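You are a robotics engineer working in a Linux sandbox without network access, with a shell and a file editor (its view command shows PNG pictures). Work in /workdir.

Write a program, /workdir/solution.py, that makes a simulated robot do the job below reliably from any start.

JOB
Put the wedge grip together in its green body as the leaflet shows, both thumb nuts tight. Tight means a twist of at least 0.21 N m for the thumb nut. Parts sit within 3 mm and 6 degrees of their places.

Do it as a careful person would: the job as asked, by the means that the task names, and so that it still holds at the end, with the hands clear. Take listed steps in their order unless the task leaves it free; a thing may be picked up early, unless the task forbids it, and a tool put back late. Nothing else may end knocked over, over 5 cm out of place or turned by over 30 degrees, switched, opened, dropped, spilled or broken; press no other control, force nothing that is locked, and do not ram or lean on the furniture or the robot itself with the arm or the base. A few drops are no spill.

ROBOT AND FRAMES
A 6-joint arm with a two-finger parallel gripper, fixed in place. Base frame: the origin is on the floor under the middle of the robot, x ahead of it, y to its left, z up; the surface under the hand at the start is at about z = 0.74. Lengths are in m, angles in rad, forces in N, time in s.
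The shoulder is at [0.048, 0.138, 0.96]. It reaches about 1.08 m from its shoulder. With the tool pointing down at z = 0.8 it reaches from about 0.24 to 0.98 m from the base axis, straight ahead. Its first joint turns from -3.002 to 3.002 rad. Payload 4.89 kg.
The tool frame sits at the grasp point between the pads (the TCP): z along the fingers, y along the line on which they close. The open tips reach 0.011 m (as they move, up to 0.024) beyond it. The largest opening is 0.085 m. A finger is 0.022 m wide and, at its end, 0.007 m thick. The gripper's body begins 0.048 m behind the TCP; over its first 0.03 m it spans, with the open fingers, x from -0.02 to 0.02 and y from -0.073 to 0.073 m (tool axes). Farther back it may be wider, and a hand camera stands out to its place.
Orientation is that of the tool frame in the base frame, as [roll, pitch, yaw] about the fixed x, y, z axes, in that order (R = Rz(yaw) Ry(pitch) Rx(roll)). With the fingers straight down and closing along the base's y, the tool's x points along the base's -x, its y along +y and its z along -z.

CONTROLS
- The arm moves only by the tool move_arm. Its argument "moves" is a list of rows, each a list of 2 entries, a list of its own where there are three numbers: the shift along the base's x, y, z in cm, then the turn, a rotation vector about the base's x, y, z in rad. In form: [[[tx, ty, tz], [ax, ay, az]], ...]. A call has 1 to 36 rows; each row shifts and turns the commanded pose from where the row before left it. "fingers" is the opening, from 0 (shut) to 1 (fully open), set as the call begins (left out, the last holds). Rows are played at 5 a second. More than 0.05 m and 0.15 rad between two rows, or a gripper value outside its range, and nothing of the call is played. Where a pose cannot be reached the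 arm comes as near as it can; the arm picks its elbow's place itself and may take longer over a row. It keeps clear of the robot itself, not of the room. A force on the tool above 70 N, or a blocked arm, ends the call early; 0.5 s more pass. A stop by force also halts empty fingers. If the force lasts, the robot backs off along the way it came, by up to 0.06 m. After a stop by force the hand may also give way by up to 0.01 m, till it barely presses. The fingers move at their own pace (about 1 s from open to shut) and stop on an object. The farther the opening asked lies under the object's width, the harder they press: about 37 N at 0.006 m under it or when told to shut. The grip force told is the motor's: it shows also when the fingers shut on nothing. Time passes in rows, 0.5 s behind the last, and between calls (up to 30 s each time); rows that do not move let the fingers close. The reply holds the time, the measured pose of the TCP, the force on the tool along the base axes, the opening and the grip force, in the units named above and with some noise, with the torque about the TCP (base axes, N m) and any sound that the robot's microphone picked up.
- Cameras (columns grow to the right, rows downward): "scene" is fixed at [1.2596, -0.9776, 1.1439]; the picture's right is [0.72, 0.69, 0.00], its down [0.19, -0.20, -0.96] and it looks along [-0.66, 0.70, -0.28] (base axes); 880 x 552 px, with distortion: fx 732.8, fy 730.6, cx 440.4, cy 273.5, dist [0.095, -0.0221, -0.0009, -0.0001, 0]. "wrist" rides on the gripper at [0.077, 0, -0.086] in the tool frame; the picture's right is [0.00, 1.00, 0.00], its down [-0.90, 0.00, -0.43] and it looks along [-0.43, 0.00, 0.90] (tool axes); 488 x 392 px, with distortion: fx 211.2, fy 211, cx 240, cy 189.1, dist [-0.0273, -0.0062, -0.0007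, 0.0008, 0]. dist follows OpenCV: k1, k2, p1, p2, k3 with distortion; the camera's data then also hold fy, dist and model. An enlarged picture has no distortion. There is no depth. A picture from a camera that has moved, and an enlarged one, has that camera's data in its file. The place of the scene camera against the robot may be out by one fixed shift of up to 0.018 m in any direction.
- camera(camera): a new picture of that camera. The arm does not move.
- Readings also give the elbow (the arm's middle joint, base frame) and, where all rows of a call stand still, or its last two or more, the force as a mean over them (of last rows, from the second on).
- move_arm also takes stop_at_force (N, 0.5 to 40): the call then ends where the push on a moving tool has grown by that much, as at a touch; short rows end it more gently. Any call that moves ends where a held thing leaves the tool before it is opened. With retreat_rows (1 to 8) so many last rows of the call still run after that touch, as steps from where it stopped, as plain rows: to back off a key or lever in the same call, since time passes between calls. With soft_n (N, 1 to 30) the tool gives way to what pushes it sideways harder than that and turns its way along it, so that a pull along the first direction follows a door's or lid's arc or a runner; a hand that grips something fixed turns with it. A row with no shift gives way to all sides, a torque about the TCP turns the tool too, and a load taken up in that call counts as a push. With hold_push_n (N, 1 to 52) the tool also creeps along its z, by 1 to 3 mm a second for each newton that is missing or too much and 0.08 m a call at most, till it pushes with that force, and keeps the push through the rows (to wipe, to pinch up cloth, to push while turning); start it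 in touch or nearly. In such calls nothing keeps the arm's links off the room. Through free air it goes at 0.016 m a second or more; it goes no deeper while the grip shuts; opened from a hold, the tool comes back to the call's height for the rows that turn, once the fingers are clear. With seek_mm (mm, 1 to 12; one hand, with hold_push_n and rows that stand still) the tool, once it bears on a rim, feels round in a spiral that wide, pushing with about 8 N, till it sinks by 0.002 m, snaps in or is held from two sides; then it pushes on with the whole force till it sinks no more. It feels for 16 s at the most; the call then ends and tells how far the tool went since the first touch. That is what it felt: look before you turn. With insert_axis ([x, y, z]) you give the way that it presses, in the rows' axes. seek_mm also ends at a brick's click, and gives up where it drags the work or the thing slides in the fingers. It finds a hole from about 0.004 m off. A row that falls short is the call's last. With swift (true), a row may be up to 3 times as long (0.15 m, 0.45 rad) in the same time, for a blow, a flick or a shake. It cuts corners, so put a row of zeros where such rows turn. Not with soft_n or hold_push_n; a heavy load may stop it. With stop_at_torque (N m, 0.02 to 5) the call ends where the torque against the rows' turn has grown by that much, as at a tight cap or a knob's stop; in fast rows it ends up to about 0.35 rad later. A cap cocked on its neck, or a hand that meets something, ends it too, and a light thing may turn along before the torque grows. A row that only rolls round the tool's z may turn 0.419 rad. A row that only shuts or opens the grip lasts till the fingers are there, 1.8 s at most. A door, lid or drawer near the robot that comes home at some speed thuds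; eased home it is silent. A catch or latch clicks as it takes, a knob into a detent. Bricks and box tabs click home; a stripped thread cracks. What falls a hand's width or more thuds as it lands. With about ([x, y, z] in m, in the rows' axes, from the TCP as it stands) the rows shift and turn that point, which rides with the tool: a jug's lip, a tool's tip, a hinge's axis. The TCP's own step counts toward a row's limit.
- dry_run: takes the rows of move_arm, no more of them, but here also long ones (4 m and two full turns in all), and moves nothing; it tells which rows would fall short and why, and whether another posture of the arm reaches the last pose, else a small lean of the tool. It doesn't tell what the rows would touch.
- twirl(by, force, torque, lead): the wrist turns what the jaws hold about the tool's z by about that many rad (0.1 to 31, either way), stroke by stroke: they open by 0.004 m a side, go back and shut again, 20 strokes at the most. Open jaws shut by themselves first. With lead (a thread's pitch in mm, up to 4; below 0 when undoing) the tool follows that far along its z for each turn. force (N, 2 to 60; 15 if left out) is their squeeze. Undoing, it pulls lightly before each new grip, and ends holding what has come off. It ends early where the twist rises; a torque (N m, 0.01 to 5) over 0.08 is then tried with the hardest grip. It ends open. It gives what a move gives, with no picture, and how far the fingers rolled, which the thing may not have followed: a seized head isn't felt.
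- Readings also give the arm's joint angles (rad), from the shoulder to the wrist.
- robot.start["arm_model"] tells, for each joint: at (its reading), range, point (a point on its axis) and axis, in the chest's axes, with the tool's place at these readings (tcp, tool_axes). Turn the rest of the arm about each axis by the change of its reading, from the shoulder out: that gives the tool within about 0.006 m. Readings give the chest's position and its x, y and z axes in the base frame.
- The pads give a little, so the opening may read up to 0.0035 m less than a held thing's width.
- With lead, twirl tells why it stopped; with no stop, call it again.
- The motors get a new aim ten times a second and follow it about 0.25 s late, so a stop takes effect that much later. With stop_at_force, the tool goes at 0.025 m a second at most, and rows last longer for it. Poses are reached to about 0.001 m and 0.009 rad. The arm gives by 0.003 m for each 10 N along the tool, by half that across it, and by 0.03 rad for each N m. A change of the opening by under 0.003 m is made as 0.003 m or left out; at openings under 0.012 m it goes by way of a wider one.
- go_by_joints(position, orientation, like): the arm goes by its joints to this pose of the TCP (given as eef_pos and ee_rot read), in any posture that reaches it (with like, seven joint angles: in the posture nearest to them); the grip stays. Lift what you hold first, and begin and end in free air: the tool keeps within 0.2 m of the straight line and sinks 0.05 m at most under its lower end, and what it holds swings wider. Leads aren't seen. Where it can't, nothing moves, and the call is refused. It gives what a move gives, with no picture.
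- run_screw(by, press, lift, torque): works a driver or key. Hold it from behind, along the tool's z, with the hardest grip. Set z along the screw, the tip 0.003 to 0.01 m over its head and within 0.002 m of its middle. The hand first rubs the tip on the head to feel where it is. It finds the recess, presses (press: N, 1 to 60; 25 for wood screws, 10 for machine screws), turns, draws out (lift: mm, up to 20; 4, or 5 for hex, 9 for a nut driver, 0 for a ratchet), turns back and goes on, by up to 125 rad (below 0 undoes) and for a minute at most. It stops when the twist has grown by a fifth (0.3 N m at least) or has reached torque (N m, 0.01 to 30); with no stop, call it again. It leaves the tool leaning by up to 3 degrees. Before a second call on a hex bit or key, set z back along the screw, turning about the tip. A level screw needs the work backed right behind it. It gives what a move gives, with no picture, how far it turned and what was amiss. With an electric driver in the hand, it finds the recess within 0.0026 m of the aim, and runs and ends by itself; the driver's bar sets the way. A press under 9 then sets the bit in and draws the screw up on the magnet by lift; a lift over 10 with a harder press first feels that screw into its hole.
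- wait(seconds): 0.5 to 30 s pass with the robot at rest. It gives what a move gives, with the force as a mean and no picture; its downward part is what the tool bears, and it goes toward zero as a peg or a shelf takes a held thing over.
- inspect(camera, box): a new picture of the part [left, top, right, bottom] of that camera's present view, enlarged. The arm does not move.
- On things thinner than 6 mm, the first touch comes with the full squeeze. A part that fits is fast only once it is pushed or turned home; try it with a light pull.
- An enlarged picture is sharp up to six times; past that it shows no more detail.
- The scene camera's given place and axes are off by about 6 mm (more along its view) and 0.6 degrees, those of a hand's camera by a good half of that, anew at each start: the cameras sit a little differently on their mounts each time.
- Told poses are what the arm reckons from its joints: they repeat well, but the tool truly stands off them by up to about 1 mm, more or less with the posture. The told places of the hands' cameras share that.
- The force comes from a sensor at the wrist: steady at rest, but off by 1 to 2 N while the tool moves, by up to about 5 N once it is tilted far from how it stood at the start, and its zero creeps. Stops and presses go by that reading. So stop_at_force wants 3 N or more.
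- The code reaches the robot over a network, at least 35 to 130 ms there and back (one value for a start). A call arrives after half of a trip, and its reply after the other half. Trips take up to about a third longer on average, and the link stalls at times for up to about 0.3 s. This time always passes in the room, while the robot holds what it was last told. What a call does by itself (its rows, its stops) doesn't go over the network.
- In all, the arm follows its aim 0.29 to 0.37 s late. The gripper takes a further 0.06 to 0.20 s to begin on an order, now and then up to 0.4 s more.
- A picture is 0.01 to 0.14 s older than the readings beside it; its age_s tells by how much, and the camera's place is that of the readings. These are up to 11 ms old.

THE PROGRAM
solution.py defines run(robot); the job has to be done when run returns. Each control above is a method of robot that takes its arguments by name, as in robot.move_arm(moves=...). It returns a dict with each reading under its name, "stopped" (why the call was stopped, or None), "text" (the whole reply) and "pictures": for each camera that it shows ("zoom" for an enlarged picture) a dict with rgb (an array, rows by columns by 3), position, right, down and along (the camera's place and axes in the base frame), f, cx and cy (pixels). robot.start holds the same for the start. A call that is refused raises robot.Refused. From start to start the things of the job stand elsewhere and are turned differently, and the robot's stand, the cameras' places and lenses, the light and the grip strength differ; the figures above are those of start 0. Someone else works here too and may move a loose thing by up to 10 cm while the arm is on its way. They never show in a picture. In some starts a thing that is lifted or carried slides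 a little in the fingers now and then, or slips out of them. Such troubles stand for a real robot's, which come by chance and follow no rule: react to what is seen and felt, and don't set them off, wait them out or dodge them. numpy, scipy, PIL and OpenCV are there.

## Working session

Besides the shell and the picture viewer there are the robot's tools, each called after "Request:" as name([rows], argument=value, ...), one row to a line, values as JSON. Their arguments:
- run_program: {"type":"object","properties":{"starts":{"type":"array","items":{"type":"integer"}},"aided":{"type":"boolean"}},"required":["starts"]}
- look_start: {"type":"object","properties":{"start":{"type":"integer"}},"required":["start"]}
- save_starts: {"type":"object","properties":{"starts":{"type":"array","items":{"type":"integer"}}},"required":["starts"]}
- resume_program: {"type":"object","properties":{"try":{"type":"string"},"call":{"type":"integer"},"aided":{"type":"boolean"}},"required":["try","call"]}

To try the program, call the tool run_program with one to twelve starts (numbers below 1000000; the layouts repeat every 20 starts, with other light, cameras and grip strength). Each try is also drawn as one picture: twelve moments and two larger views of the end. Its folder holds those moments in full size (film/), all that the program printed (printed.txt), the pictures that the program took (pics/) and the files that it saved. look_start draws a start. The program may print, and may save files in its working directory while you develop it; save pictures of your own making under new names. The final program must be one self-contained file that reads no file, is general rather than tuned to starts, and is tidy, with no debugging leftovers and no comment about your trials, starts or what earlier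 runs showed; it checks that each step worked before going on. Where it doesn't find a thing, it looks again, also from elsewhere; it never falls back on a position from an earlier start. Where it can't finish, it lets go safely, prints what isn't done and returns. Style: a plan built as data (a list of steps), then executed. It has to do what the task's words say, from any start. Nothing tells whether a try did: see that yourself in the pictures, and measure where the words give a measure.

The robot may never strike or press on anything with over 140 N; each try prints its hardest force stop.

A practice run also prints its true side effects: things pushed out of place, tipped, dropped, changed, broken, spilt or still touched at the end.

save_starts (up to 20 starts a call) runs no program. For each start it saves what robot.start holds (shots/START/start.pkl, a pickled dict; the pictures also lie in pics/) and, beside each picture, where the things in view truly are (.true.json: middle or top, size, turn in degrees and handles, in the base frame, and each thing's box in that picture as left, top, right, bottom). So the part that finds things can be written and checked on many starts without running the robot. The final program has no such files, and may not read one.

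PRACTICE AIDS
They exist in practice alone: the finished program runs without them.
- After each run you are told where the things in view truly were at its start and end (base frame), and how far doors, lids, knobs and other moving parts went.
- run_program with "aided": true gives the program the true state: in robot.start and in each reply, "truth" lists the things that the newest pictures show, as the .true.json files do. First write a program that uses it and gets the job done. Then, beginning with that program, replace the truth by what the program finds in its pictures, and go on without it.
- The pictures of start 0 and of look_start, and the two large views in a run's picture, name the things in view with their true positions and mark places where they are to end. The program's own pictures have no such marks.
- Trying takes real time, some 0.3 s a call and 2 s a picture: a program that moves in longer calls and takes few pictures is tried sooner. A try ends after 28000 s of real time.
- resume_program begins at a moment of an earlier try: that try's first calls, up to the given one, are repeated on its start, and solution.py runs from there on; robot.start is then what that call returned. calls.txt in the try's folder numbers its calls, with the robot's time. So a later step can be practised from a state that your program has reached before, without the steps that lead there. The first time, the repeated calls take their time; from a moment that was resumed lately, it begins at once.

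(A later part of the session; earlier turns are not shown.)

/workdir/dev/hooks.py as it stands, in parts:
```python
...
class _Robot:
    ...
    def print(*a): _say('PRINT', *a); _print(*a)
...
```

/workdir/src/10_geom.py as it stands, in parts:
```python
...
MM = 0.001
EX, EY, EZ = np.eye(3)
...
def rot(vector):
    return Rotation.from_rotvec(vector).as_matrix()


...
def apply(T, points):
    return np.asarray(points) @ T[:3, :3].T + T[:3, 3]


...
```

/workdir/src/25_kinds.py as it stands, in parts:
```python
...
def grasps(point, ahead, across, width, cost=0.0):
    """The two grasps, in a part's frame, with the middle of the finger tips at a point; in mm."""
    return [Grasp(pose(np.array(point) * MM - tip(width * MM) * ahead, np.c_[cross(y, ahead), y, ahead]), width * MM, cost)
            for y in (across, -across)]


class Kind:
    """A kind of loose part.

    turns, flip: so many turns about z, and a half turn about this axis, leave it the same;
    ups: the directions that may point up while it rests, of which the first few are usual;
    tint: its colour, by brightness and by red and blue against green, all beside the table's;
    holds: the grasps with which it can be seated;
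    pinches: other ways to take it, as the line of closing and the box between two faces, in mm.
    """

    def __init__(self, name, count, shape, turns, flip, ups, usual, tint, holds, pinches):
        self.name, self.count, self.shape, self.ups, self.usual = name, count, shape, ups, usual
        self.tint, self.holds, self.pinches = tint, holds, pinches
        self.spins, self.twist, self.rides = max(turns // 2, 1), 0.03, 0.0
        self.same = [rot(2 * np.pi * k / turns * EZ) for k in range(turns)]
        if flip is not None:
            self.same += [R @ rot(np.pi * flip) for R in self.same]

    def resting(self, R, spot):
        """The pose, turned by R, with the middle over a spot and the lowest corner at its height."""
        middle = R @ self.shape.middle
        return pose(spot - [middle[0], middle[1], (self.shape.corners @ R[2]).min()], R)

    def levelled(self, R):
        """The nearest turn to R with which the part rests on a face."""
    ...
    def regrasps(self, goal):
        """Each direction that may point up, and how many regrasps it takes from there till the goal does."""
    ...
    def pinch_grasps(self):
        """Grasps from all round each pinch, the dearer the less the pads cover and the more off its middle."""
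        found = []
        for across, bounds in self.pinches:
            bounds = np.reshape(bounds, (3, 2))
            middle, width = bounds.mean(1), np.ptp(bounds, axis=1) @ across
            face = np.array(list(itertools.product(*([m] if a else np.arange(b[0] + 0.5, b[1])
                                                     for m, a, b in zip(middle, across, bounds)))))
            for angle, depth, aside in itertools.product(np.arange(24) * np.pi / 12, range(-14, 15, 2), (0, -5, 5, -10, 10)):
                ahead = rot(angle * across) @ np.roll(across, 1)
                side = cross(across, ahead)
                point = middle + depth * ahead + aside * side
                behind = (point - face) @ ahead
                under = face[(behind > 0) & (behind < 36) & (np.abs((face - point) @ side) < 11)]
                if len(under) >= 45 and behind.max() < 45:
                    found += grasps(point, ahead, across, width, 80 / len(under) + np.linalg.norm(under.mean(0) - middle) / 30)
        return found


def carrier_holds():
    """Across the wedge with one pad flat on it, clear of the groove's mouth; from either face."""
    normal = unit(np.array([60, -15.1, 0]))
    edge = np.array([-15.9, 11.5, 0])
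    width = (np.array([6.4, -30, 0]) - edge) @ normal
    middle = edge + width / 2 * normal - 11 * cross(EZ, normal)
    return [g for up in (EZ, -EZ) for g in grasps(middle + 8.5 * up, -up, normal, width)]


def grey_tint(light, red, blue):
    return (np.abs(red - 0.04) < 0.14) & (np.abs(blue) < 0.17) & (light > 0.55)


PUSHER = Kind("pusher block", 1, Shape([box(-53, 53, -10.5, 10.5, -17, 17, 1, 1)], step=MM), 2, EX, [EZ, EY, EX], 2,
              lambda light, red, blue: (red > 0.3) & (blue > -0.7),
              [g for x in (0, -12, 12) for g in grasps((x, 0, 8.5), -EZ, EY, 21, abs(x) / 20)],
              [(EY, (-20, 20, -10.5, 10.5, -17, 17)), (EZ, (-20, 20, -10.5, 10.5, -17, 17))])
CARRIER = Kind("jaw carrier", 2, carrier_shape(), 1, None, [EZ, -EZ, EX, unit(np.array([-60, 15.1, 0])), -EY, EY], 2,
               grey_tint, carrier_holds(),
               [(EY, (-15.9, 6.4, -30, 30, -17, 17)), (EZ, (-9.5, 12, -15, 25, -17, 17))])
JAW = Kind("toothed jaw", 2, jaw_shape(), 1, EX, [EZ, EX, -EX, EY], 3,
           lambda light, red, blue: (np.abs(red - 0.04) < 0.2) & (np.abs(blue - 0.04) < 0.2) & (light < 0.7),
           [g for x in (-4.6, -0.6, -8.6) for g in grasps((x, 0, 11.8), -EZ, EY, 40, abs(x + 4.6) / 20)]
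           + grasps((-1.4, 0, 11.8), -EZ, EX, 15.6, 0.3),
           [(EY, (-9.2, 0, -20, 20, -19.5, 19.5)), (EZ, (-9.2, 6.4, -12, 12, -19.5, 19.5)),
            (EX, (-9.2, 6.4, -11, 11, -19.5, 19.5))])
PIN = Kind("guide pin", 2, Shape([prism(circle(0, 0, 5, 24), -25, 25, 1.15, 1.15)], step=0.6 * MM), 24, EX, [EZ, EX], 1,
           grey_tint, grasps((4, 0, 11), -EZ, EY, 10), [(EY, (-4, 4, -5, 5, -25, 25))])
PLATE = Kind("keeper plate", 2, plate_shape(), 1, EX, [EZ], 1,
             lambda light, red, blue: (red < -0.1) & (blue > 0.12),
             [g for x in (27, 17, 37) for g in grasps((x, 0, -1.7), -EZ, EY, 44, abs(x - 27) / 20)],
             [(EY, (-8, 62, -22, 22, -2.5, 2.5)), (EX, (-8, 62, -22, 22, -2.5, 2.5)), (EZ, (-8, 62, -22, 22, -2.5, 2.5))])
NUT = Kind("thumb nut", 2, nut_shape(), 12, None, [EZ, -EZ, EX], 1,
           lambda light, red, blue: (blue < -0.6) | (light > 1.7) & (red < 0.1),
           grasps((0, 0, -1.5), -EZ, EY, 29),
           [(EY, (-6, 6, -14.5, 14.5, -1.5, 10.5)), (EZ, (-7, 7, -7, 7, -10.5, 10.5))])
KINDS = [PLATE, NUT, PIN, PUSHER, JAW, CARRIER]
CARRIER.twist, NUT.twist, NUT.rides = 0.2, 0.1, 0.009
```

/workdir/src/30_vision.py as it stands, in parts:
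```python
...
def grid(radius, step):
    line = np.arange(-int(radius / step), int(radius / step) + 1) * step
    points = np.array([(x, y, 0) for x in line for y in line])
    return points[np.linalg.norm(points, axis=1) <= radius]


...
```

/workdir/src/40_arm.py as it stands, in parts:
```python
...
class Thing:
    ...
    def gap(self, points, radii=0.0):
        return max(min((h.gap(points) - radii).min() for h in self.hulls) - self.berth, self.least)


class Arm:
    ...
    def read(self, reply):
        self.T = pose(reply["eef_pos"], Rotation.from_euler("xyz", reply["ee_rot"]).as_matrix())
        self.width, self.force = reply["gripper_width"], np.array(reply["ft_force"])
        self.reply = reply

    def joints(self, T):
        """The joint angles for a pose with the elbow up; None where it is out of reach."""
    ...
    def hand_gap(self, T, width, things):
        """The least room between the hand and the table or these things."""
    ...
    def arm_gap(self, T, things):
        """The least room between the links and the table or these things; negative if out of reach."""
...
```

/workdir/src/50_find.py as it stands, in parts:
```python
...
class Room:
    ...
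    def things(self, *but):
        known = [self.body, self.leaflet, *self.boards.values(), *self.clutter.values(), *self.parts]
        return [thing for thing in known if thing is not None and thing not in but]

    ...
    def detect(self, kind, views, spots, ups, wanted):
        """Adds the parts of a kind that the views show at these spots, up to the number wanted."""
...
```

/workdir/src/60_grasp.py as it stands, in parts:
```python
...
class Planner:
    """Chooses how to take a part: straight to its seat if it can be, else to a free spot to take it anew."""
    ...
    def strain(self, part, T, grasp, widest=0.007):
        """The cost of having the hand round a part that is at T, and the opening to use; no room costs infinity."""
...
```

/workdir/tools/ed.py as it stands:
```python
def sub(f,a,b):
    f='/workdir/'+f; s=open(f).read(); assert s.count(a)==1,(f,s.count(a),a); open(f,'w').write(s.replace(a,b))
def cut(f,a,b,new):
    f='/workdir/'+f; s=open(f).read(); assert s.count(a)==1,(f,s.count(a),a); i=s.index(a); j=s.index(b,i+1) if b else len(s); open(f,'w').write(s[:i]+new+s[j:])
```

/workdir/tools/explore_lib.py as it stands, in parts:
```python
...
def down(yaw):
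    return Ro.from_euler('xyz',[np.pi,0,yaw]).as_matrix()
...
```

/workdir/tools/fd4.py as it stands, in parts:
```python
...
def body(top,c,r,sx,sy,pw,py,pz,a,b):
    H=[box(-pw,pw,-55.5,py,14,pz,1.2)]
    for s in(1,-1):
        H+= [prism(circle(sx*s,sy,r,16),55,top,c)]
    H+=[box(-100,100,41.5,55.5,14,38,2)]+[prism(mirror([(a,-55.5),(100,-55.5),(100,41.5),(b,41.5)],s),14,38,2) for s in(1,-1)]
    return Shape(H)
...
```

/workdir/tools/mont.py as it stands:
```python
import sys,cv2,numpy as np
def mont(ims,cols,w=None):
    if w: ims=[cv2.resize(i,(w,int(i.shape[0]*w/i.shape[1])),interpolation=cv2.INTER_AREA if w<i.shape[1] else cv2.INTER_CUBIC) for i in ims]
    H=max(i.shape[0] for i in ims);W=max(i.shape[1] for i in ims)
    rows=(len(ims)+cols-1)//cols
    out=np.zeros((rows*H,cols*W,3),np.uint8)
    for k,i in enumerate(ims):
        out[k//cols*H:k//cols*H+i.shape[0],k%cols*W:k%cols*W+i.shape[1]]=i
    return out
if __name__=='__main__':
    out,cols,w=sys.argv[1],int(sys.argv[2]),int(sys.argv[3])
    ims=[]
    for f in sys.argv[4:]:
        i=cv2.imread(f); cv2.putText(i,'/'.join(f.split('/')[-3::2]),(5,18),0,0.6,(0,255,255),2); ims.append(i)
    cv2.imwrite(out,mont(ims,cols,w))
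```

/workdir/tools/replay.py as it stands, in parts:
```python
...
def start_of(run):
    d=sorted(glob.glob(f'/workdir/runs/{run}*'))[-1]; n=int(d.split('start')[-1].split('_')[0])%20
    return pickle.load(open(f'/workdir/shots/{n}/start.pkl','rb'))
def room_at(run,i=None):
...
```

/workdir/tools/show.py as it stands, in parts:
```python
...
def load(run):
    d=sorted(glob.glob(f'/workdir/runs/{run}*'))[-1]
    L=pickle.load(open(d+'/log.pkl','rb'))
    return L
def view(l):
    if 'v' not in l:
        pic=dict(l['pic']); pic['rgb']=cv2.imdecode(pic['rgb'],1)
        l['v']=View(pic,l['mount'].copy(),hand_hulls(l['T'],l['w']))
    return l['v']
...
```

```bash
cd /workdir; ls runs | tail -30; cat tools/tr.sh; cat tools/show.py; cat tools/t_survey.py; grep -v "^    #" runs/018_start17/trace.txt | head -40 | cut -c1-260
```

```text
007_start6
007_start7
007_start9
008_start7
009_start7
010_start7
011_start7
012_start0
012_start1
012_start2
012_start3
013_start2
014_start0
014_start1
014_start2
014_start3
015_start10
015_start11
015_start4
015_start6
015_start8
015_start9
016_start11
017_start0
017_start11
017_start3
018_start15
018_start16
018_start17
018_start19
#!/bin/bash
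# usage: tr.sh RUN  -> the trace without plain moves
d=$(ls -d /workdir/runs/$1* | tail -1)
grep -v -E "^    #[0-9]+ move_arm .*[0-9] $" $d/trace.txt | sed -e 's/the force on the tool changed by as much as was asked.*/touch/' -e 's/move_arm //' -e "s/{'stop_at_force': \([0-9]*\)}/sf\1/" -e 's/, /,/g' | cut -c1-${2:-200}
# usage: show.py RUN id id ...   -> /tmp/v.png : pictures of a try with the fits drawn in
exec(open('/workdir/tools/lib.py').read())
KN={k.name:k for k in KINDS}
def load(run):
    d=sorted(glob.glob(f'/workdir/runs/{run}*'))[-1]
    L=pickle.load(open(d+'/log.pkl','rb'))
    return L
def view(l):
    if 'v' not in l:
        pic=dict(l['pic']); pic['rgb']=cv2.imdecode(pic['rgb'],1)
        l['v']=View(pic,l['mount'].copy(),hand_hulls(l['T'],l['w']))
    return l['v']
def items_of(L,i,room=False):
    l=L[i]; it=[(KN[n].shape,T) for n,T in l.get('fits',[])[-1:]]
    if room or not it:
        r=next((m['room'] for m in L[i:] if 'room' in m),None)
        if r:
            it+=[(BODY,r['body'])]+[(KN[n].shape,T) for n,T,s in r['parts']]
            if r['leaflet'] is not None: it.append((LEAFLET,r['leaflet']))
            it+=[({-1:JAW_BOARD,1:PIN_BOARD}[k],T) for k,T in r['boards'].items()]
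    return it
if __name__=='__main__':
    L=load(sys.argv[1]); ims=[]
    for a in sys.argv[2:]:
        i=int(a.rstrip('rn')); v=view(L[i])
        im=draw(v,[] if a.endswith('n') else items_of(L,i,a.endswith('r')),1,label=f"{i} {L[i]['cam']} {L[i]['tag']}")
        ims.append(im)
    n=len(ims); cols=1 if n==1 else 2 if n<=4 else 3; W=1000 if n==1 else 700 if n<=4 else 520; H=int(W*0.8)
    out=np.zeros((H*((n+cols-1)//cols),W*cols,3),np.uint8)
    for j,im in enumerate(ims):
        k=min(W/im.shape[1],H/im.shape[0]); im=cv2.resize(im,None,fx=k,fy=k,interpolation=cv2.INTER_AREA)[:H,:W]
        out[j//cols*H:j//cols*H+im.shape[0],j%cols*W:j%cols*W+im.shape[1]]=im
    cv2.imwrite('/tmp/v.png',out)
exec(open('/workdir/tools/replay.py').read())
import resource,cProfile,pstats
def go(run):
    L,room,i=room_at(run)
    n=next(j for j,l in enumerate(L) if j>8 and l['cam']=='scene')
    views=[view(l) for l in L[:n] if l['cam']=='wrist']
    room.parts=[]; B=room.body.T; t0=time.time()
    if room.grey is None: room.grey=np.median([table_grey(v,B[:3,3]) for v in views if v.whole],0)
    room.find_cloth(views)
    T={}
    loc=room.locate; log=[]
    def loc2(kind,v,spot,*a):
        r=loc(kind,v,spot,*a); log.append((kind.name[:5],round(r[0],2))); return r
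    room.locate=loc2
    room.detect_all(views,0)
    tr={(t['name'],tuple(t['centre'])):t for l in L[:n] for t in l['truth'] or []}.values()
    bad=[]
    for p in room.parts:
        e=min([np.linalg.norm(p.middle-t['centre']) for t in tr if t['name']==p.kind.name]+[1])
        if e>.005 or not p.sure: bad.append((p.kind.name,round(e*1000),p.sure))
    print(run,f'{time.time()-t0:.0f}s',resource.getrusage(0).ru_maxrss//1000,'MB found',len(room.parts),bad,' '.join(f'{a}{b}' for a,b in log))
if sys.argv[1]=='p':
    cProfile.run('go(sys.argv[2])','/tmp/p.out'); pstats.Stats('/tmp/p.out').sort_stats('cumtime').print_stats(22)
else:
    for r in sys.argv[1:]: go(r)
  true_cameras [3.9s #9] [-1.9, 2.9, -0.1][-0.0, -0.5, -0.0]
  examine [0.2s #37] True guide pin [357.7, 492.6, 772.4][0.0, -0.0, -0.4] views [25] [0.82] err[0.7, 1.6, -0.6] yaw 135.0 tilt 0
  confirm [0.4s #37] guide pin True
  examine [1.8s #39] True toothed jaw [641.6, 240.2, 764.8][16.7, -1.9, -121.6] views [26] [0.67] err[1.3, 0.4, -0.3] yaw -121.0 tilt 18
  confirm [2.0s #39] toothed jaw True
  examine [1.9s #41] False jaw carrier [136.3, 555.6, 757.4][-0.0, -0.0, -31.4] views [27] [0.0] err[-669.3, 363.1, -7.6] yaw -36.0 tilt 180
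  examine [2.5s #43] False jaw carrier [136.3, 555.6, 757.4][-0.0, -0.0, -31.4] views [28] [0.01] err[-669.3, 363.1, -7.6] yaw -36.0 tilt 180
  confirm [4.9s #43] jaw carrier False
  examine [0.1s #45] True jaw carrier [807.3, 192.4, 764.7][-180.0, 0.0, -36.1] views [29] [0.92] err[1.6, -0.2, -0.3] yaw -36.0 tilt 180
  confirm [0.4s #45] jaw carrier True
  survey [202.1s #69] pics 50 body [566.2, 424.6, 740.4][0.0, 0.1, 134.8] leaf [390.4, 241.9, 740.4][0.0, 0.0, 134.8] boards [-1, 1] clutter ['tub', 'washing'] scene True
      keeper plate [472.3, 621.0, 760.9] up [0.0, -0.0, 1.0]
      keeper plate [491.5, 605.1, 742.9] up [-0.0, 0.0, 1.0]
      thumb nut [386.6, 690.4, 758.5] up [0.0, -0.0, 1.0]
      thumb nut [322.7, 627.0, 758.3] up [0.0, 0.0, 1.0]
      guide pin [315.1, 535.2, 772.5] up [-0.0, 0.0, 1.0]
      guide pin [357.7, 492.6, 772.4] up [0.0, 0.0, 1.0]
      pusher block [704.6, 114.8, 764.5] up [0.11, 0.11, 0.99]
      toothed jaw [851.7, 116.0, 748.2] up [-1.0, -0.0, 0.0]
      toothed jaw [642.3, 241.4, 764.7] up [0.03, 0.29, 0.96]
      jaw carrier [809.6, 190.8, 764.7] up [-0.0, -0.0, -1.0]
      jaw carrier [857.8, 248.4, 765.3] up [0.0, -0.0, 1.0]
STEP pusher block # 69
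  choose [0.2s #69] cost 0.60 seats True w 21 open 35 rel 29 pick [701.6, 110.9, 796.7][173.6, 6.2, -174.0] end [544.5, 403.2, 806.0][-180.0, 0.1, 134.8]
  examine [0.1s #71] True pusher block [704.9, 113.8, 762.8][7.1, -6.5, 6.2] views [50] [0.87] err[0.9, 0.8, -0.2] yaw -174.0 tilt 9
  examine [0.1s #74] True pusher block [705.4, 114.0, 763.2][6.6, -7.9, 5.8] views [50, 51] [0.69, 0.83] err[1.4, 1.0, 0.2] yaw -174.0 tilt 9
  take [0.4s #78] cost 0.60 seats True w 21 open 35 rel 29 pick [701.4, 109.8, 795.3][173.4, 7.9, -174.2] end [544.5, 403.2, 806.0][-180.0, 0.1, 134.8]
  reckon_body [0.1s #80] [566.2, 424.4, 740.4][0.0, 0.1, 134.7] 0.77
  look_at_grip [0.5s #82] grip [0.4, 0.4, 31.8][179.7, -1.5, -179.9] views [53, 54] [0.74, 0.73] err[1.0, 0.5, 0.7] yaw 135.0 tilt 2
  reckon_body [0.1s #84] [566.4, 424.4, 740.5][-0.0, 0.0, 134.7] 0.78
  look_at_grip [0.6s #86] grip [0.4, 0.6, 31.4][179.8, -1.5, -179.9] views [56, 57] [0.75, 0.74] err[1.1, 0.8, 0.2] yaw 135.0 tilt 0
  insert [1.4s #88] height 0.0
  SEAT pusher block off [0.1, -0.5, -0.2] deg 0.3 views [58, 59] err[1.0, 0.4, 0.3] yaw 135.0 tilt 0
STEP right jaw carrier # 93
  choose [0.0s #93] cost 0.71 seats True w 32 open 46 rel 37 pick [857.4, 241.6, 797.2][180.0, -0.0, 135.7] end [555.8, 454.5, 805.4][-180.0, 0.0, -149.4]
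  examine [0.1s #95] True jaw carrier [854.8, 246.0, 764.9][-0.0, -0.0, 59.3] views [60] [0.84] err[0.3, -0.6, -0.1] yaw 60.0 tilt 0
  examine [0.1s #98] True jaw carrier [856.0, 246.4, 764.9][-0.0, -0.0, 58.9] views [60, 61] [0.34, 0.74] err[1.4, -0.2, -0.1] yaw 60.0 tilt 0
  take [0.5s #103] cost 0.71 seats True w 32 open 46 rel 37 pick [856.9, 242.1, 796.8][180.0, 0.0, 134.8] end [555.8, 454.5, 805.4][-180.0, 0.0, -149.4]
  reckon_body [0.1s #105] [566.0, 424.8, 740.6][-0.0, 0.0, 134.8] 0.78
  look_at_grip [0.4s #107] grip [4.0, 2.8, 30.4][179.9, -0.3, 76.6] views [63, 64] [0.91, 0.88] err[1.1, 1.3, 0.8] yaw 134.0 tilt 0
```

```bash
cd /workdir; export OMP_NUM_THREADS=1; python - <<'E'
exec(open('/workdir/tools/replay.py').read())
L=load('018_start17')
for i,l in enumerate(L[:26]): print(i,l['cam'],l['tag'],np.round(l['T'][:3,3],3), 'dist' in l['pic'])
print([ (t['name'],t['centre'],t['yaw']) for t in L[5]['truth'] if 'plate' in t['name']])
E
python tools/show.py 018_start17 6r 8r
```

```text
0 scene #1 [0.569 0.209 1.009] True
1 wrist #3 [0.556 0.422 0.956] False
2 wrist #5 [0.67  0.425 0.87 ] False
3 wrist #7 [0.541 0.477 0.934] False
4 wrist #9 [0.604 0.326 0.871] False
5 wrist #11 [0.378 0.603 0.94 ] True
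6 wrist #12 [0.378 0.603 0.94 ] False
7 wrist #14 [0.391 0.704 0.901] True
8 wrist #15 [0.391 0.704 0.901] False
9 wrist #17 [0.524 0.384 0.977] True
10 wrist #18 [0.524 0.384 0.977] False
11 wrist #20 [0.415 0.491 0.882] True
12 wrist #21 [0.415 0.491 0.882] False
13 wrist #23 [0.754 0.221 1.054] True
14 wrist #24 [0.754 0.221 1.054] False
15 wrist #25 [0.754 0.221 1.054] False
16 wrist #26 [0.754 0.221 1.054] False
17 wrist #27 [0.754 0.221 1.054] False
18 wrist #29 [0.609 0.352 0.928] True
19 wrist #30 [0.609 0.352 0.928] False
20 wrist #31 [0.609 0.352 0.928] False
21 wrist #32 [0.609 0.352 0.928] False
22 wrist #33 [0.609 0.352 0.928] False
23 scene #34 [0.609 0.352 0.928] False
24 scene #35 [0.609 0.352 0.928] True
25 wrist #37 [0.388 0.483 0.892] False
[('keeper plate', [0.472, 0.62, 0.76], -45.0), ('keeper plate', [0.419, 0.568, 0.76], 135.0)]
```

View /tmp/v.png

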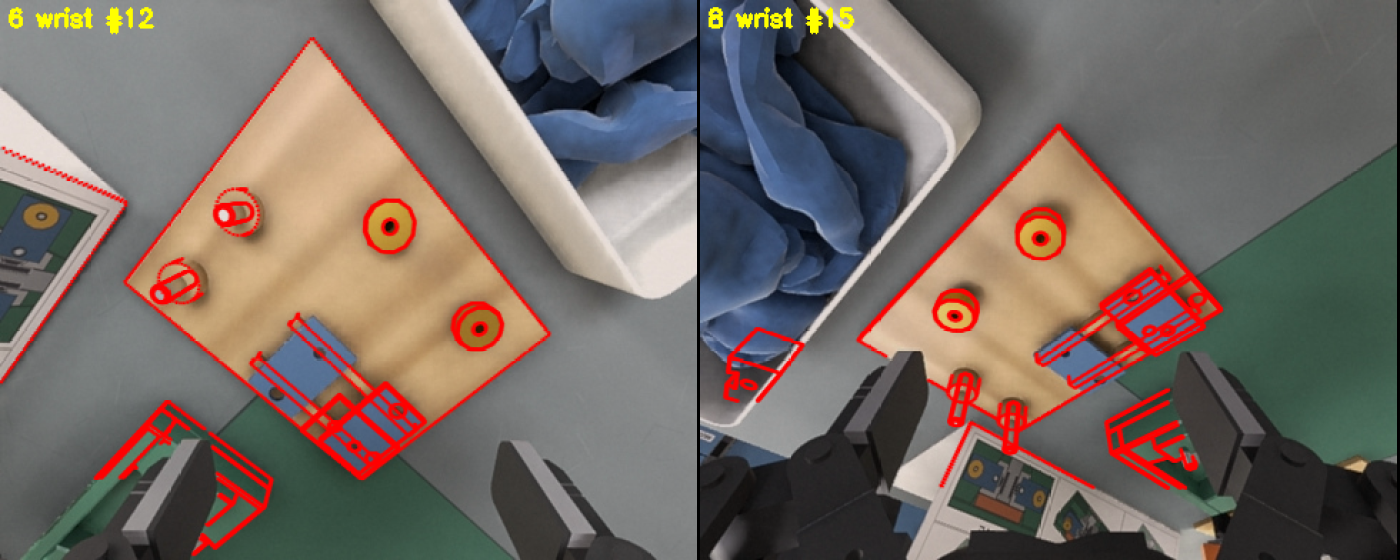

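```bash
cd /workdir; export OMP_NUM_THREADS=1; cat > /tmp/t8.py <<'E'
exec(open('/workdir/tools/replay.py').read())
L,room,i=room_at('018_start17')
views=[view(l) for l in L[:23] if l['cam']=='wrist']
room.parts=[]
loc=room.locate
def loc2(kind,v,spot,*a):
    r=loc(kind,v,spot,*a); print(kind.name,np.round(spot,3),round(r[0],2),np.round(apply(r[1],kind.shape.middle),3),len(v), round(min(b.gap(apply(r[1],kind.shape.frame)) for b in room.boards.values())*1000,1)); return r
room.locate=loc2
spots = grid(0.5, 0.004)
spots = apply(room.body.T, spots[np.abs(spots[:, 1]) < 0.28] + (-0.06, 0.05, 0))
room.detect(PLATE,views,spots,PLATE.ups,2)
print([(p.middle.round(3),p.sure) for p in room.parts])
E
python /tmp/t8.py
```

```text
keeper plate [0.475 0.622 0.757] 0.75 [0.472 0.621 0.761] 2 0.5
keeper plate [0.418 0.565 0.757] 0.7 [0.42  0.569 0.761] 3 0.5
keeper plate [0.492 0.605 0.747] 0.69 [0.492 0.605 0.743] 3 -2.5
keeper plate [0.481 0.593 0.747] 0.7 [0.479 0.592 0.743] 3 -2.5
keeper plate [0.444 0.557 0.747] 0.61 [0.452 0.566 0.743] 3 -2.5
keeper plate [0.453 0.639 0.747] 0.54 [0.459 0.626 0.76 ] 2 -0.5
[(array([0.472, 0.621, 0.761]), True), (array([0.42 , 0.569, 0.761]), True)]
```

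```bash
cd /workdir; export OMP_NUM_THREADS=1; python - <<'E'
exec(open('/workdir/tools/replay.py').read())
st=start_of('018_start15')
m=st['arm_model']
for k,v in m.items(): print(k,np.round(v,3).tolist() if not isinstance(v,str) else v)
print(st['chest position'])
E
cat /tmp/t5.py; ls runs/018_start15 runs/018_start15/film | head -40
```

```text
at [-0.4, -0.069, 0.0, 1.882, 1.812, 1.571, -0.401]
range [[-2.967, 2.967], [-1.658, 1.955], [0.0, 0.0], [0.035, 2.862], [-1.152, 4.765], [-2.967, 2.967], [-3.054, 3.054]]
point [[0.06, 0.0, 0.0], [0.114, 0.127, 0.0], [0.114, 0.127, 0.0], [0.036, 0.018, 0.424], [0.386, -0.13, 0.33], [0.436, -0.014, 0.33], [0.528, -0.052, 0.23]]
axis [[0.0, 0.0, 1.0], [0.39, 0.921, 0.0], [0.0, 0.0, 0.0], [0.39, 0.921, 0.0], [-0.39, -0.921, 0.0], [-0.921, 0.39, 0.001], [-0.001, 0.0, -1.0]]
exec(open('/workdir/tools/replay.py').read())
for run in ('018_start15','018_start19'):
    L,room,i=room_at(run,len(load(run))-1); arm=room.arm; pl=Planner(arm,room)
    part=max((p for p in room.parts if p.kind is CARRIER),key=lambda p:p.middle[0])
    print(run, np.degrees(yaw_of(part.T)), room.leaflet.T[:3,3])
    th=room.things(part); res=[]
    for g in CARRIER.pinch_grasps:
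        T=part.T@g.pose
        if T[2,2]>-0.2: continue
        q=arm.joints(T)
        if q is None: continue
        hg=arm.hand_gap(T,g.width+.005,th)
        _,b,r=arm.frame(q); gg=np.min([h.gap(b) for h in room.leaflet.hulls],0)-r
        res.append((round(arm.arm_gap(T,th),4),int(gg.argmin()),round(g.cost,2),round(g.width,3),round(hg,4),q.round(2).tolist(),(T[:3,3]*1000).round().tolist(),T[:3,2].round(2).tolist(),round(arm.arm_gap(T@HOVER,th),3),round(arm.arm_gap(shifted(T,LIFT*EZ),th),3)))
    for r in sorted(res,reverse=True)[:12:2]: print(r)
    for head in range(-70,70,10):
        row=[]
        for tilt in range(10,70,10):
            h,t=np.radians([head,tilt]); z=np.array([np.sin(t)*np.cos(h),np.sin(t)*np.sin(h),-np.cos(t)]); y=np.array([-np.sin(h),np.cos(h),0])
            T=pose(part.middle+0.005*EZ-0.02*z,np.c_[np.cross(y,z),y,z])
            row.append(round(arm.arm_gap(T,th)*1000))
        if max(row)>-10: print(head,row)
runs/018_start15:
calls.txt
film
film.png
log.pkl
pics
printed.txt
solution.py
trace.txt

runs/018_start15/film:
00_0s.png
01_6s.png
02_13s.png
03_25s.png
04_31s.png
05_68s.png
06_73s.png
07_85s.png
08_91s.png
09_103s.png
10_109s.png
11_120s.pngTraceback (most recent call last):
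  File "<stdin>", line 4, in <module>
    return _wrapfunc(a, 'round', decimals=decimals, out=out)
    return _wrapit(obj, method, *args, **kwds)
    result = getattr(arr, method)(*args, **kwds)
numpy._core._exceptions._UFuncOutputCastingError: Cannot cast ufunc 'multiply' output from dtype('float64') to dtype('bool') with casting rule 'same_kind'
```

```bash
cd /workdir; export OMP_NUM_THREADS=1; python - <<'E'
import cv2,numpy as np,glob
ims=[cv2.imread(glob.glob(f'/workdir/shots/{n}/pics/*scene.png')[0]) for n in (11,15,19,16)]
out=np.vstack([np.hstack(ims[:2]),np.hstack(ims[2:])]); cv2.imwrite('/tmp/v.png',out)
import json
for n in range(20):
    try: t=json.load(open(glob.glob(f'/workdir/shots/{n}/pics/*scene*.true.json')[0]))
    except Exception as e: print(n,'-'); continue
    t=t if isinstance(t,list) else t.get('things',t)
    far=sorted([(round(float(np.hypot(x['centre'][0]-.06,x['centre'][1])),2),x['name'].split()[-1],x['centre'][:2]) for x in t if x['name'] in('pusher block','jaw carrier','toothed jaw')],reverse=True)[:2]
    print(n,[(x['centre'][:2],x['yaw']) for x in t if 'leaflet' in x['name']],far)
E
```

```text
0 [] [(0.88, 'jaw', [0.765, -0.528]), (0.81, 'block', [0.538, -0.658])]
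1 [([0.47, 0.138], 136.0)] [(0.87, 'carrier', [0.9, 0.237]), (0.83, 'carrier', [0.887, 0.086])]
2 [([0.331, -0.121], 92.0)] [(0.8, 'jaw', [0.612, -0.576]), (0.73, 'carrier', [0.675, -0.388])]
3 [([0.371, 0.171], 134.0)] [(0.9, 'carrier', [0.942, 0.171]), (0.77, 'jaw', [0.798, 0.223])]
4 [([0.443, 0.168], 133.0)] [(0.83, 'carrier', [0.859, 0.24]), (0.81, 'jaw', [0.872, 0.027])]
5 -
6 [([0.345, -0.27], 89.0)] [(0.93, 'jaw', [0.745, -0.636]), (0.84, 'carrier', [0.731, -0.51])]
7 [([0.365, -0.135], 88.0)] [(0.77, 'jaw', [0.759, -0.322]), (0.76, 'jaw', [0.628, -0.502])]
8 [([0.328, -0.196], 89.0)] [(0.84, 'block', [0.667, -0.586]), (0.78, 'carrier', [0.505, -0.635])]
9 [([0.483, 0.209], 133.0)] [(0.91, 'jaw', [0.924, 0.28]), (0.88, 'carrier', [0.936, 0.052])]
10 [] [(0.92, 'jaw', [0.961, 0.187]), (0.86, 'jaw', [0.892, 0.207])]
11 [([0.432, 0.265], 131.0)] [(1.0, 'jaw', [1.009, 0.316]), (0.85, 'carrier', [0.889, 0.192])]
12 [([0.374, 0.17], 136.0)] [(0.89, 'jaw', [0.935, 0.178]), (0.84, 'jaw', [0.853, 0.29])]
13 [([0.422, 0.198], 135.0)] [(0.84, 'block', [0.871, 0.231]), (0.76, 'jaw', [0.822, 0.038])]
14 [([0.449, 0.154], 134.0)] [(0.89, 'carrier', [0.945, 0.066]), (0.79, 'carrier', [0.842, 0.117])]
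15 [([0.511, 0.171], 134.0)] [(0.96, 'carrier', [1.0, 0.205]), (0.9, 'jaw', [0.924, 0.262])]
16 [] [(0.98, 'carrier', [1.03, 0.156]), (0.94, 'jaw', [1.002, 0.027])]
17 [([0.39, 0.24], 135.0)] [(0.83, 'carrier', [0.856, 0.249]), (0.8, 'jaw', [0.85, 0.116])]
18 [([0.404, 0.13], 134.0)] [(0.87, 'jaw', [0.927, 0.098]), (0.79, 'carrier', [0.843, 0.075])]
19 [] [(0.87, 'carrier', [0.748, -0.536]), (0.8, 'jaw', [0.711, -0.459])]
```

View /tmp/v.png

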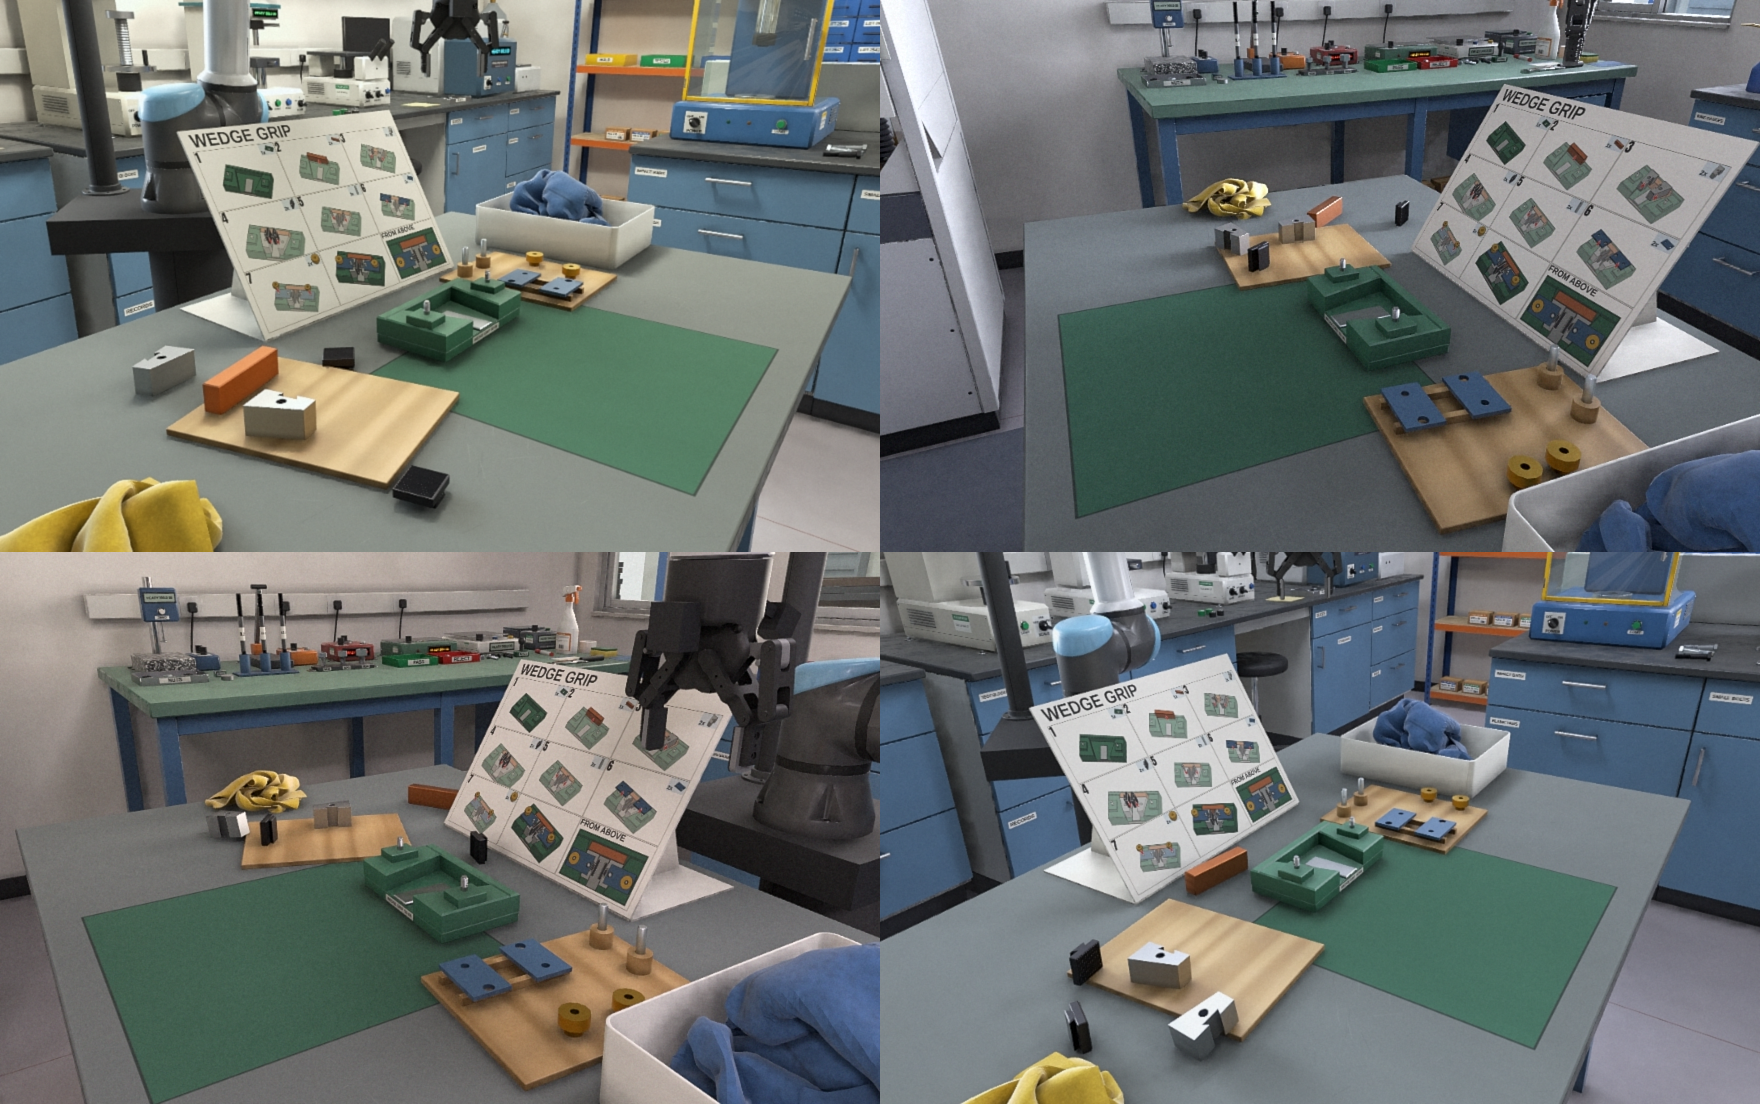

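```bash
cd /workdir; export OMP_NUM_THREADS=1; cp -r src /tmp/src_bak1; cat > /tmp/e.py <<'E'
exec(open('/workdir/tools/ed.py').read())
# ---- kinds
sub('src/25_kinds.py','''    holds: the grasps with which it can be seated;
    pinches: other ways to take it, as the line of closing and the box between two faces, in mm.
    """

    def __init__(self, name, count, shape, turns, flip, ups, usual, tint, holds, pinches):
        self.name, self.count, self.shape, self.ups, self.usual = name, count, shape, ups, usual
        self.tint, self.holds, self.pinches = tint, holds, pinches
        self.spins, self.twist, self.rides = max(turns // 2, 1), 0.03, 0.0
''','''    holds: the grasps with which it can be seated;
    pinches: other ways to take it, as the line of closing and the box between two faces, in mm;
    twist: how far it may turn about the tool's axis as the fingers shut;
    rides: how far over its seat it rests before it is screwed down.
    """

    def __init__(self, name, count, shape, turns, flip, ups, usual, tint, holds, pinches, twist=0.03, rides=0.0):
        self.name, self.count, self.shape, self.ups, self.usual = name, count, shape, ups, usual
        self.tint, self.holds, self.pinches, self.twist, self.rides = tint, holds, pinches, twist, rides
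        self.spins = max(turns // 2, 1)
''')
sub('src/25_kinds.py','''        return found


def carrier_holds''','''        return found

    @functools.lru_cache(None)
    def skew_grasps(self, up):
        """Grasps from all round with this side up, also by edges, wherever the pads would bear against each other."""
        R = Rotation.align_vectors([EZ], [up])[0].as_matrix()
        low, high = self.shape.corners.min(0), self.shape.corners.max(0)
        cells = np.stack(np.meshgrid(*(np.arange(a + 0.1 * MM, b, 1.5 * MM) for a, b in zip(low, high))), -1).reshape(-1, 3)
        depth = np.min([h.gap(cells) for h in self.shape.hulls], 0)
        centre = cells[depth < 0].mean(0)
        skin = (np.vstack([cells[(depth < 0) & (depth > -1.5 * MM)], self.shape.points]) - centre) / MM
        found = []
        for heading, tilt in itertools.product(np.arange(48) * np.pi / 24, np.arange(5) * np.pi / 16):
            axes = R.T @ rot(heading * EZ) @ rot((np.pi - tilt) * EY)
            side, across, ahead = (skin @ axes).T
            for aside, reach in itertools.product((0, -5, 5, -10, 10), ahead.min() + np.arange(7, 32, 3)):
                inside = np.minimum(11 - np.abs(side - aside), reach - ahead)
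                sure, most = inside > 1.5, inside > -1.5
                if sure.sum() < 30 or np.ptp(across[most]) - np.ptp(across[sure]) > 1.5:
                    continue
                near, far = across[sure].min(), across[sure].max()
                pads = [np.c_[side, ahead][sure & (np.abs(across - end) < 0.6)] for end in (near, far)]
                apart = np.maximum(np.maximum(pads[0].min(0) - pads[1].max(0), pads[1].min(0) - pads[0].max(0)), 0)
                skew, bearing = np.linalg.norm(apart) / (far - near), min(np.ptp(pad, axis=0).sum() for pad in pads)
                lever = abs((R @ axes)[0, [0, 2]] @ (pads[0].mean(0) + pads[1].mean(0)) * np.cos(heading) / 2
                            + (R @ axes)[1, [0, 2]] @ (pads[0].mean(0) + pads[1].mean(0)) * np.sin(heading) / 2)
                if skew < 0.25 and bearing > 3 and far - near < 75:
                    point = centre / MM + axes @ [aside, (near + far) / 2, reach]
                    found += grasps(point, axes[:, 2], axes[:, 1], far - near, 0.4 + 2 * skew + (3 + lever) / (bearing + 3))
        return found


def carrier_holds''')
sub('src/25_kinds.py','''(EZ, (-9.5, 12, -15, 25, -17, 17))])''','''(EZ, (-9.5, 12, -15, 25, -17, 17))], twist=0.2)''')
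sub('src/25_kinds.py','''(EZ, (-7, 7, -7, 7, -10.5, 10.5))])''','''(EZ, (-7, 7, -7, 7, -10.5, 10.5))], twist=0.1, rides=0.009)''')
sub('src/25_kinds.py','''CARRIER.twist, NUT.twist, NUT.rides = 0.2, 0.1, 0.009
''','')
E
python /tmp/e.py; cat tools/lib.py | head -20; cat > /tmp/t9.py <<'E'
exec(open('/workdir/tools/replay.py').read())
for run,idx,kind in (('018_start15',None,CARRIER),('018_start19',None,CARRIER),('015_start11',75,JAW)):
    L,room,i=room_at(run,idx or len(load(run))-1); arm=room.arm; pl=Planner(arm,room)
    part=max((p for p in room.parts if p.kind is kind and p.seat is None),key=lambda p:p.middle[0])
    ups,_=kind.regrasps(EZ); up=ups[np.argmax(ups@part.T[2,:3])]
    t=time.time(); G=kind.skew_grasps(tuple(up)); print(run,up,len(G),time.time()-t)
    th=room.things(part); res=[]
    for g in G:
        T=part.T@g.pose
        q=arm.joints(T)
        if q is None or abs(q[5])>2.9: continue
        ag=arm.arm_gap(T,th)
        if ag<0: continue
        c,o=pl.strain(part,part.T,g)
        if c<9: res.append((round(c+g.cost,2),round(ag,4),round(g.cost,2),round(g.width,3),round(arm.hand_gap(T,o,th),4),q.round(2).tolist(),(T[:3,3]*1000).round().tolist(),T[:3,2].round(2).tolist()))
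    print(len(res),time.time()-t)
    for r in sorted(res)[:8]: print(r)
    print(max(res,key=lambda r:r[1]) if res else None)
E
python /tmp/t9.py
```

```text
import os; os.environ['OMP_NUM_THREADS']='1'; os.environ['OPENBLAS_NUM_THREADS']='1'
import glob,pickle,sys,json,time
for _f in sorted(glob.glob('/workdir/src/[0-9]*.py')): exec(compile(open(_f).read(),_f,'exec'))
cv2.setNumThreads(1)
sys.path.insert(0,'/workdir/tools')
from mont import mont
np.set_printoptions(suppress=True,linewidth=200,precision=4)
def draw(v,items,k=1,screens=(),label=None):
    im=cv2.resize(v.rgb[...,::-1],None,fx=k,fy=k,interpolation=cv2.INTER_CUBIC)
    for S,T in items:
        for u in v.trace(S,T,v.hand+list(screens))[1]:
            if np.abs(u).max()<5000: cv2.circle(im,tuple(np.int32(((u+.5)*k-.5)*16)),9,(0,0,255),-1,cv2.LINE_AA,4)
    if label: cv2.putText(im,str(label),(5,18),0,0.55,(0,255,255),2)
    return im
def truth(s):
    T={}
    for c in ('scene','wrist'):
        for t in json.load(open(f'/workdir/shots/{s}/pics/000_{c}.true.json'))['things']:
            T[(t['name'],tuple(t['centre']))]=t
    return list(T.values())
018_start15 [0. 0. 1.] 7544 1.1436681747436523
637 7.713631868362427
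(np.float64(0.97), np.float64(0.0153), np.float64(0.58), np.float64(0.032), np.float64(0.013), [0.14, 1.2, 0.83, 2.58, 1.82, 0.38], [993.0, 210.0, 788.0], [0.53, -0.17, -0.83])
(np.float64(1.03), np.float64(0.0099), np.float64(0.58), np.float64(0.032), np.float64(0.012), [0.12, 1.25, 0.64, 2.25, 1.73, 0.4], [995.0, 210.0, 784.0], [0.36, -0.12, -0.92])
(np.float64(1.06), np.float64(0.0125), np.float64(0.67), np.float64(0.032), np.float64(0.0138), [0.12, 1.24, 0.65, 2.25, 1.73, 0.4], [993.0, 210.0, 787.0], [0.36, -0.12, -0.92])
(np.float64(1.08), np.float64(0.0174), np.float64(0.74), np.float64(0.032), np.float64(0.0122), [0.14, 1.19, 0.84, 2.58, 1.82, 0.38], [991.0, 211.0, 791.0], [0.53, -0.17, -0.83])
(np.float64(1.15), np.float64(0.0178), np.float64(0.86), np.float64(0.029), np.float64(0.008), [0.13, 1.23, 0.69, 2.28, 1.73, 0.41], [986.0, 214.0, 780.0], [0.36, -0.12, -0.92])
(np.float64(1.17), np.float64(0.0153), np.float64(0.58), np.float64(0.032), np.float64(0.013), [0.14, 1.2, 0.83, 2.58, 1.82, -2.76], [993.0, 210.0, 788.0], [0.53, -0.17, -0.83])
(np.float64(1.18), np.float64(0.0203), np.float64(0.94), np.float64(0.029), np.float64(0.0108), [0.13, 1.22, 0.7, 2.28, 1.73, 0.41], [985.0, 214.0, 783.0], [0.36, -0.12, -0.92])
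(np.float64(1.21), np.float64(0.0099), np.float64(0.58), np.float64(0.032), np.float64(0.012), [0.12, 1.25, 0.64, 2.25, 1.73, -2.74], [995.0, 210.0, 784.0], [0.36, -0.12, -0.92])
(np.float64(3.51), np.float64(0.035), np.float64(3.46), np.float64(0.028), np.float64(0.0227), [0.13, 1.18, 0.74, 2.28, 1.74, 0.41], [979.0, 217.0, 800.0], [0.36, -0.12, -0.92])
018_start19 [0. 0. 1.] 7544 2.002716064453125e-05
395 4.051322937011719
(np.float64(1.46), np.float64(0.0031), np.float64(0.58), np.float64(0.032), np.float64(0.0139), [-0.79, 0.98, 1.23, 2.64, 1.63, 0.13], [748.0, -531.0, 786.0], [0.25, -0.34, -0.91])
(np.float64(1.52), np.float64(0.0039), np.float64(0.74), np.float64(0.032), np.float64(0.0163), [-0.79, 0.98, 1.23, 2.64, 1.63, 0.13], [747.0, -530.0, 789.0], [0.25, -0.34, -0.91])
(np.float64(1.63), np.float64(0.0058), np.float64(1.07), np.float64(0.027), np.float64(0.0134), [-0.76, 0.96, 1.26, 2.64, 1.72, 0.27], [742.0, -515.0, 786.0], [0.19, -0.38, -0.91])
(np.float64(1.68), np.float64(0.0061), np.float64(1.15), np.float64(0.029), np.float64(0.0144), [-0.79, 0.96, 1.27, 2.66, 1.63, 0.14], [742.0, -521.0, 787.0], [0.25, -0.34, -0.91])
(np.float64(1.81), np.float64(0.0046), np.float64(1.11), np.float64(0.03), np.float64(0.0139), [-0.79, 0.97, 1.25, 2.65, 1.63, 0.13], [745.0, -526.0, 787.0], [0.25, -0.34, -0.91])
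(np.float64(1.81), np.float64(0.0047), np.float64(1.13), np.float64(0.032), np.float64(0.0189), [-0.79, 0.97, 1.24, 2.64, 1.63, 0.13], [746.0, -529.0, 791.0], [0.25, -0.34, -0.91])
(np.float64(1.83), np.float64(0.0066), np.float64(1.31), np.float64(0.027), np.float64(0.0162), [-0.76, 0.96, 1.26, 2.64, 1.72, 0.27], [741.0, -514.0, 789.0], [0.19, -0.38, -0.91])
(np.float64(1.84), np.float64(0.0076), np.float64(1.35), np.float64(0.027), np.float64(0.0149), [-0.79, 0.95, 1.29, 2.67, 1.63, 0.14], [739.0, -515.0, 788.0], [0.25, -0.34, -0.91])
(np.float64(5.49), np.float64(0.0117), np.float64(5.07), np.float64(0.025), np.float64(0.026), [-0.79, 0.91, 1.31, 2.66, 1.64, 0.14], [737.0, -510.0, 802.0], [0.25, -0.34, -0.91])
015_start11 [-1.  0.  0.] 9764 1.1952974796295166
4 1.902482032775879
(np.float64(4.05), np.float64(0.0012), np.float64(2.79), np.float64(0.041), np.float64(0.0031), [0.03, 1.27, 0.86, 2.72, 1.03, -0.65], [989.0, 291.0, 767.0], [0.47, 0.53, -0.71])
(np.float64(4.09), np.float64(0.0012), np.float64(2.79), np.float64(0.041), np.float64(0.0045), [0.03, 1.27, 0.86, 2.72, 1.03, 2.5], [989.0, 291.0, 767.0], [0.47, 0.53, -0.71])
(np.float64(4.12), np.float64(0.0003), np.float64(2.79), np.float64(0.041), np.float64(0.0066), [0.04, 1.27, 0.84, 2.71, 1.03, -0.64], [991.0, 293.0, 770.0], [0.47, 0.53, -0.71])
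(np.float64(4.15), np.float64(0.0003), np.float64(2.79), np.float64(0.041), np.float64(0.008), [0.04, 1.27, 0.84, 2.71, 1.03, 2.5], [991.0, 293.0, 770.0], [0.47, 0.53, -0.71])
(np.float64(4.05), np.float64(0.0012), np.float64(2.79), np.float64(0.041), np.float64(0.0031), [0.03, 1.27, 0.86, 2.72, 1.03, -0.65], [989.0, 291.0, 767.0], [0.47, 0.53, -0.71])
```

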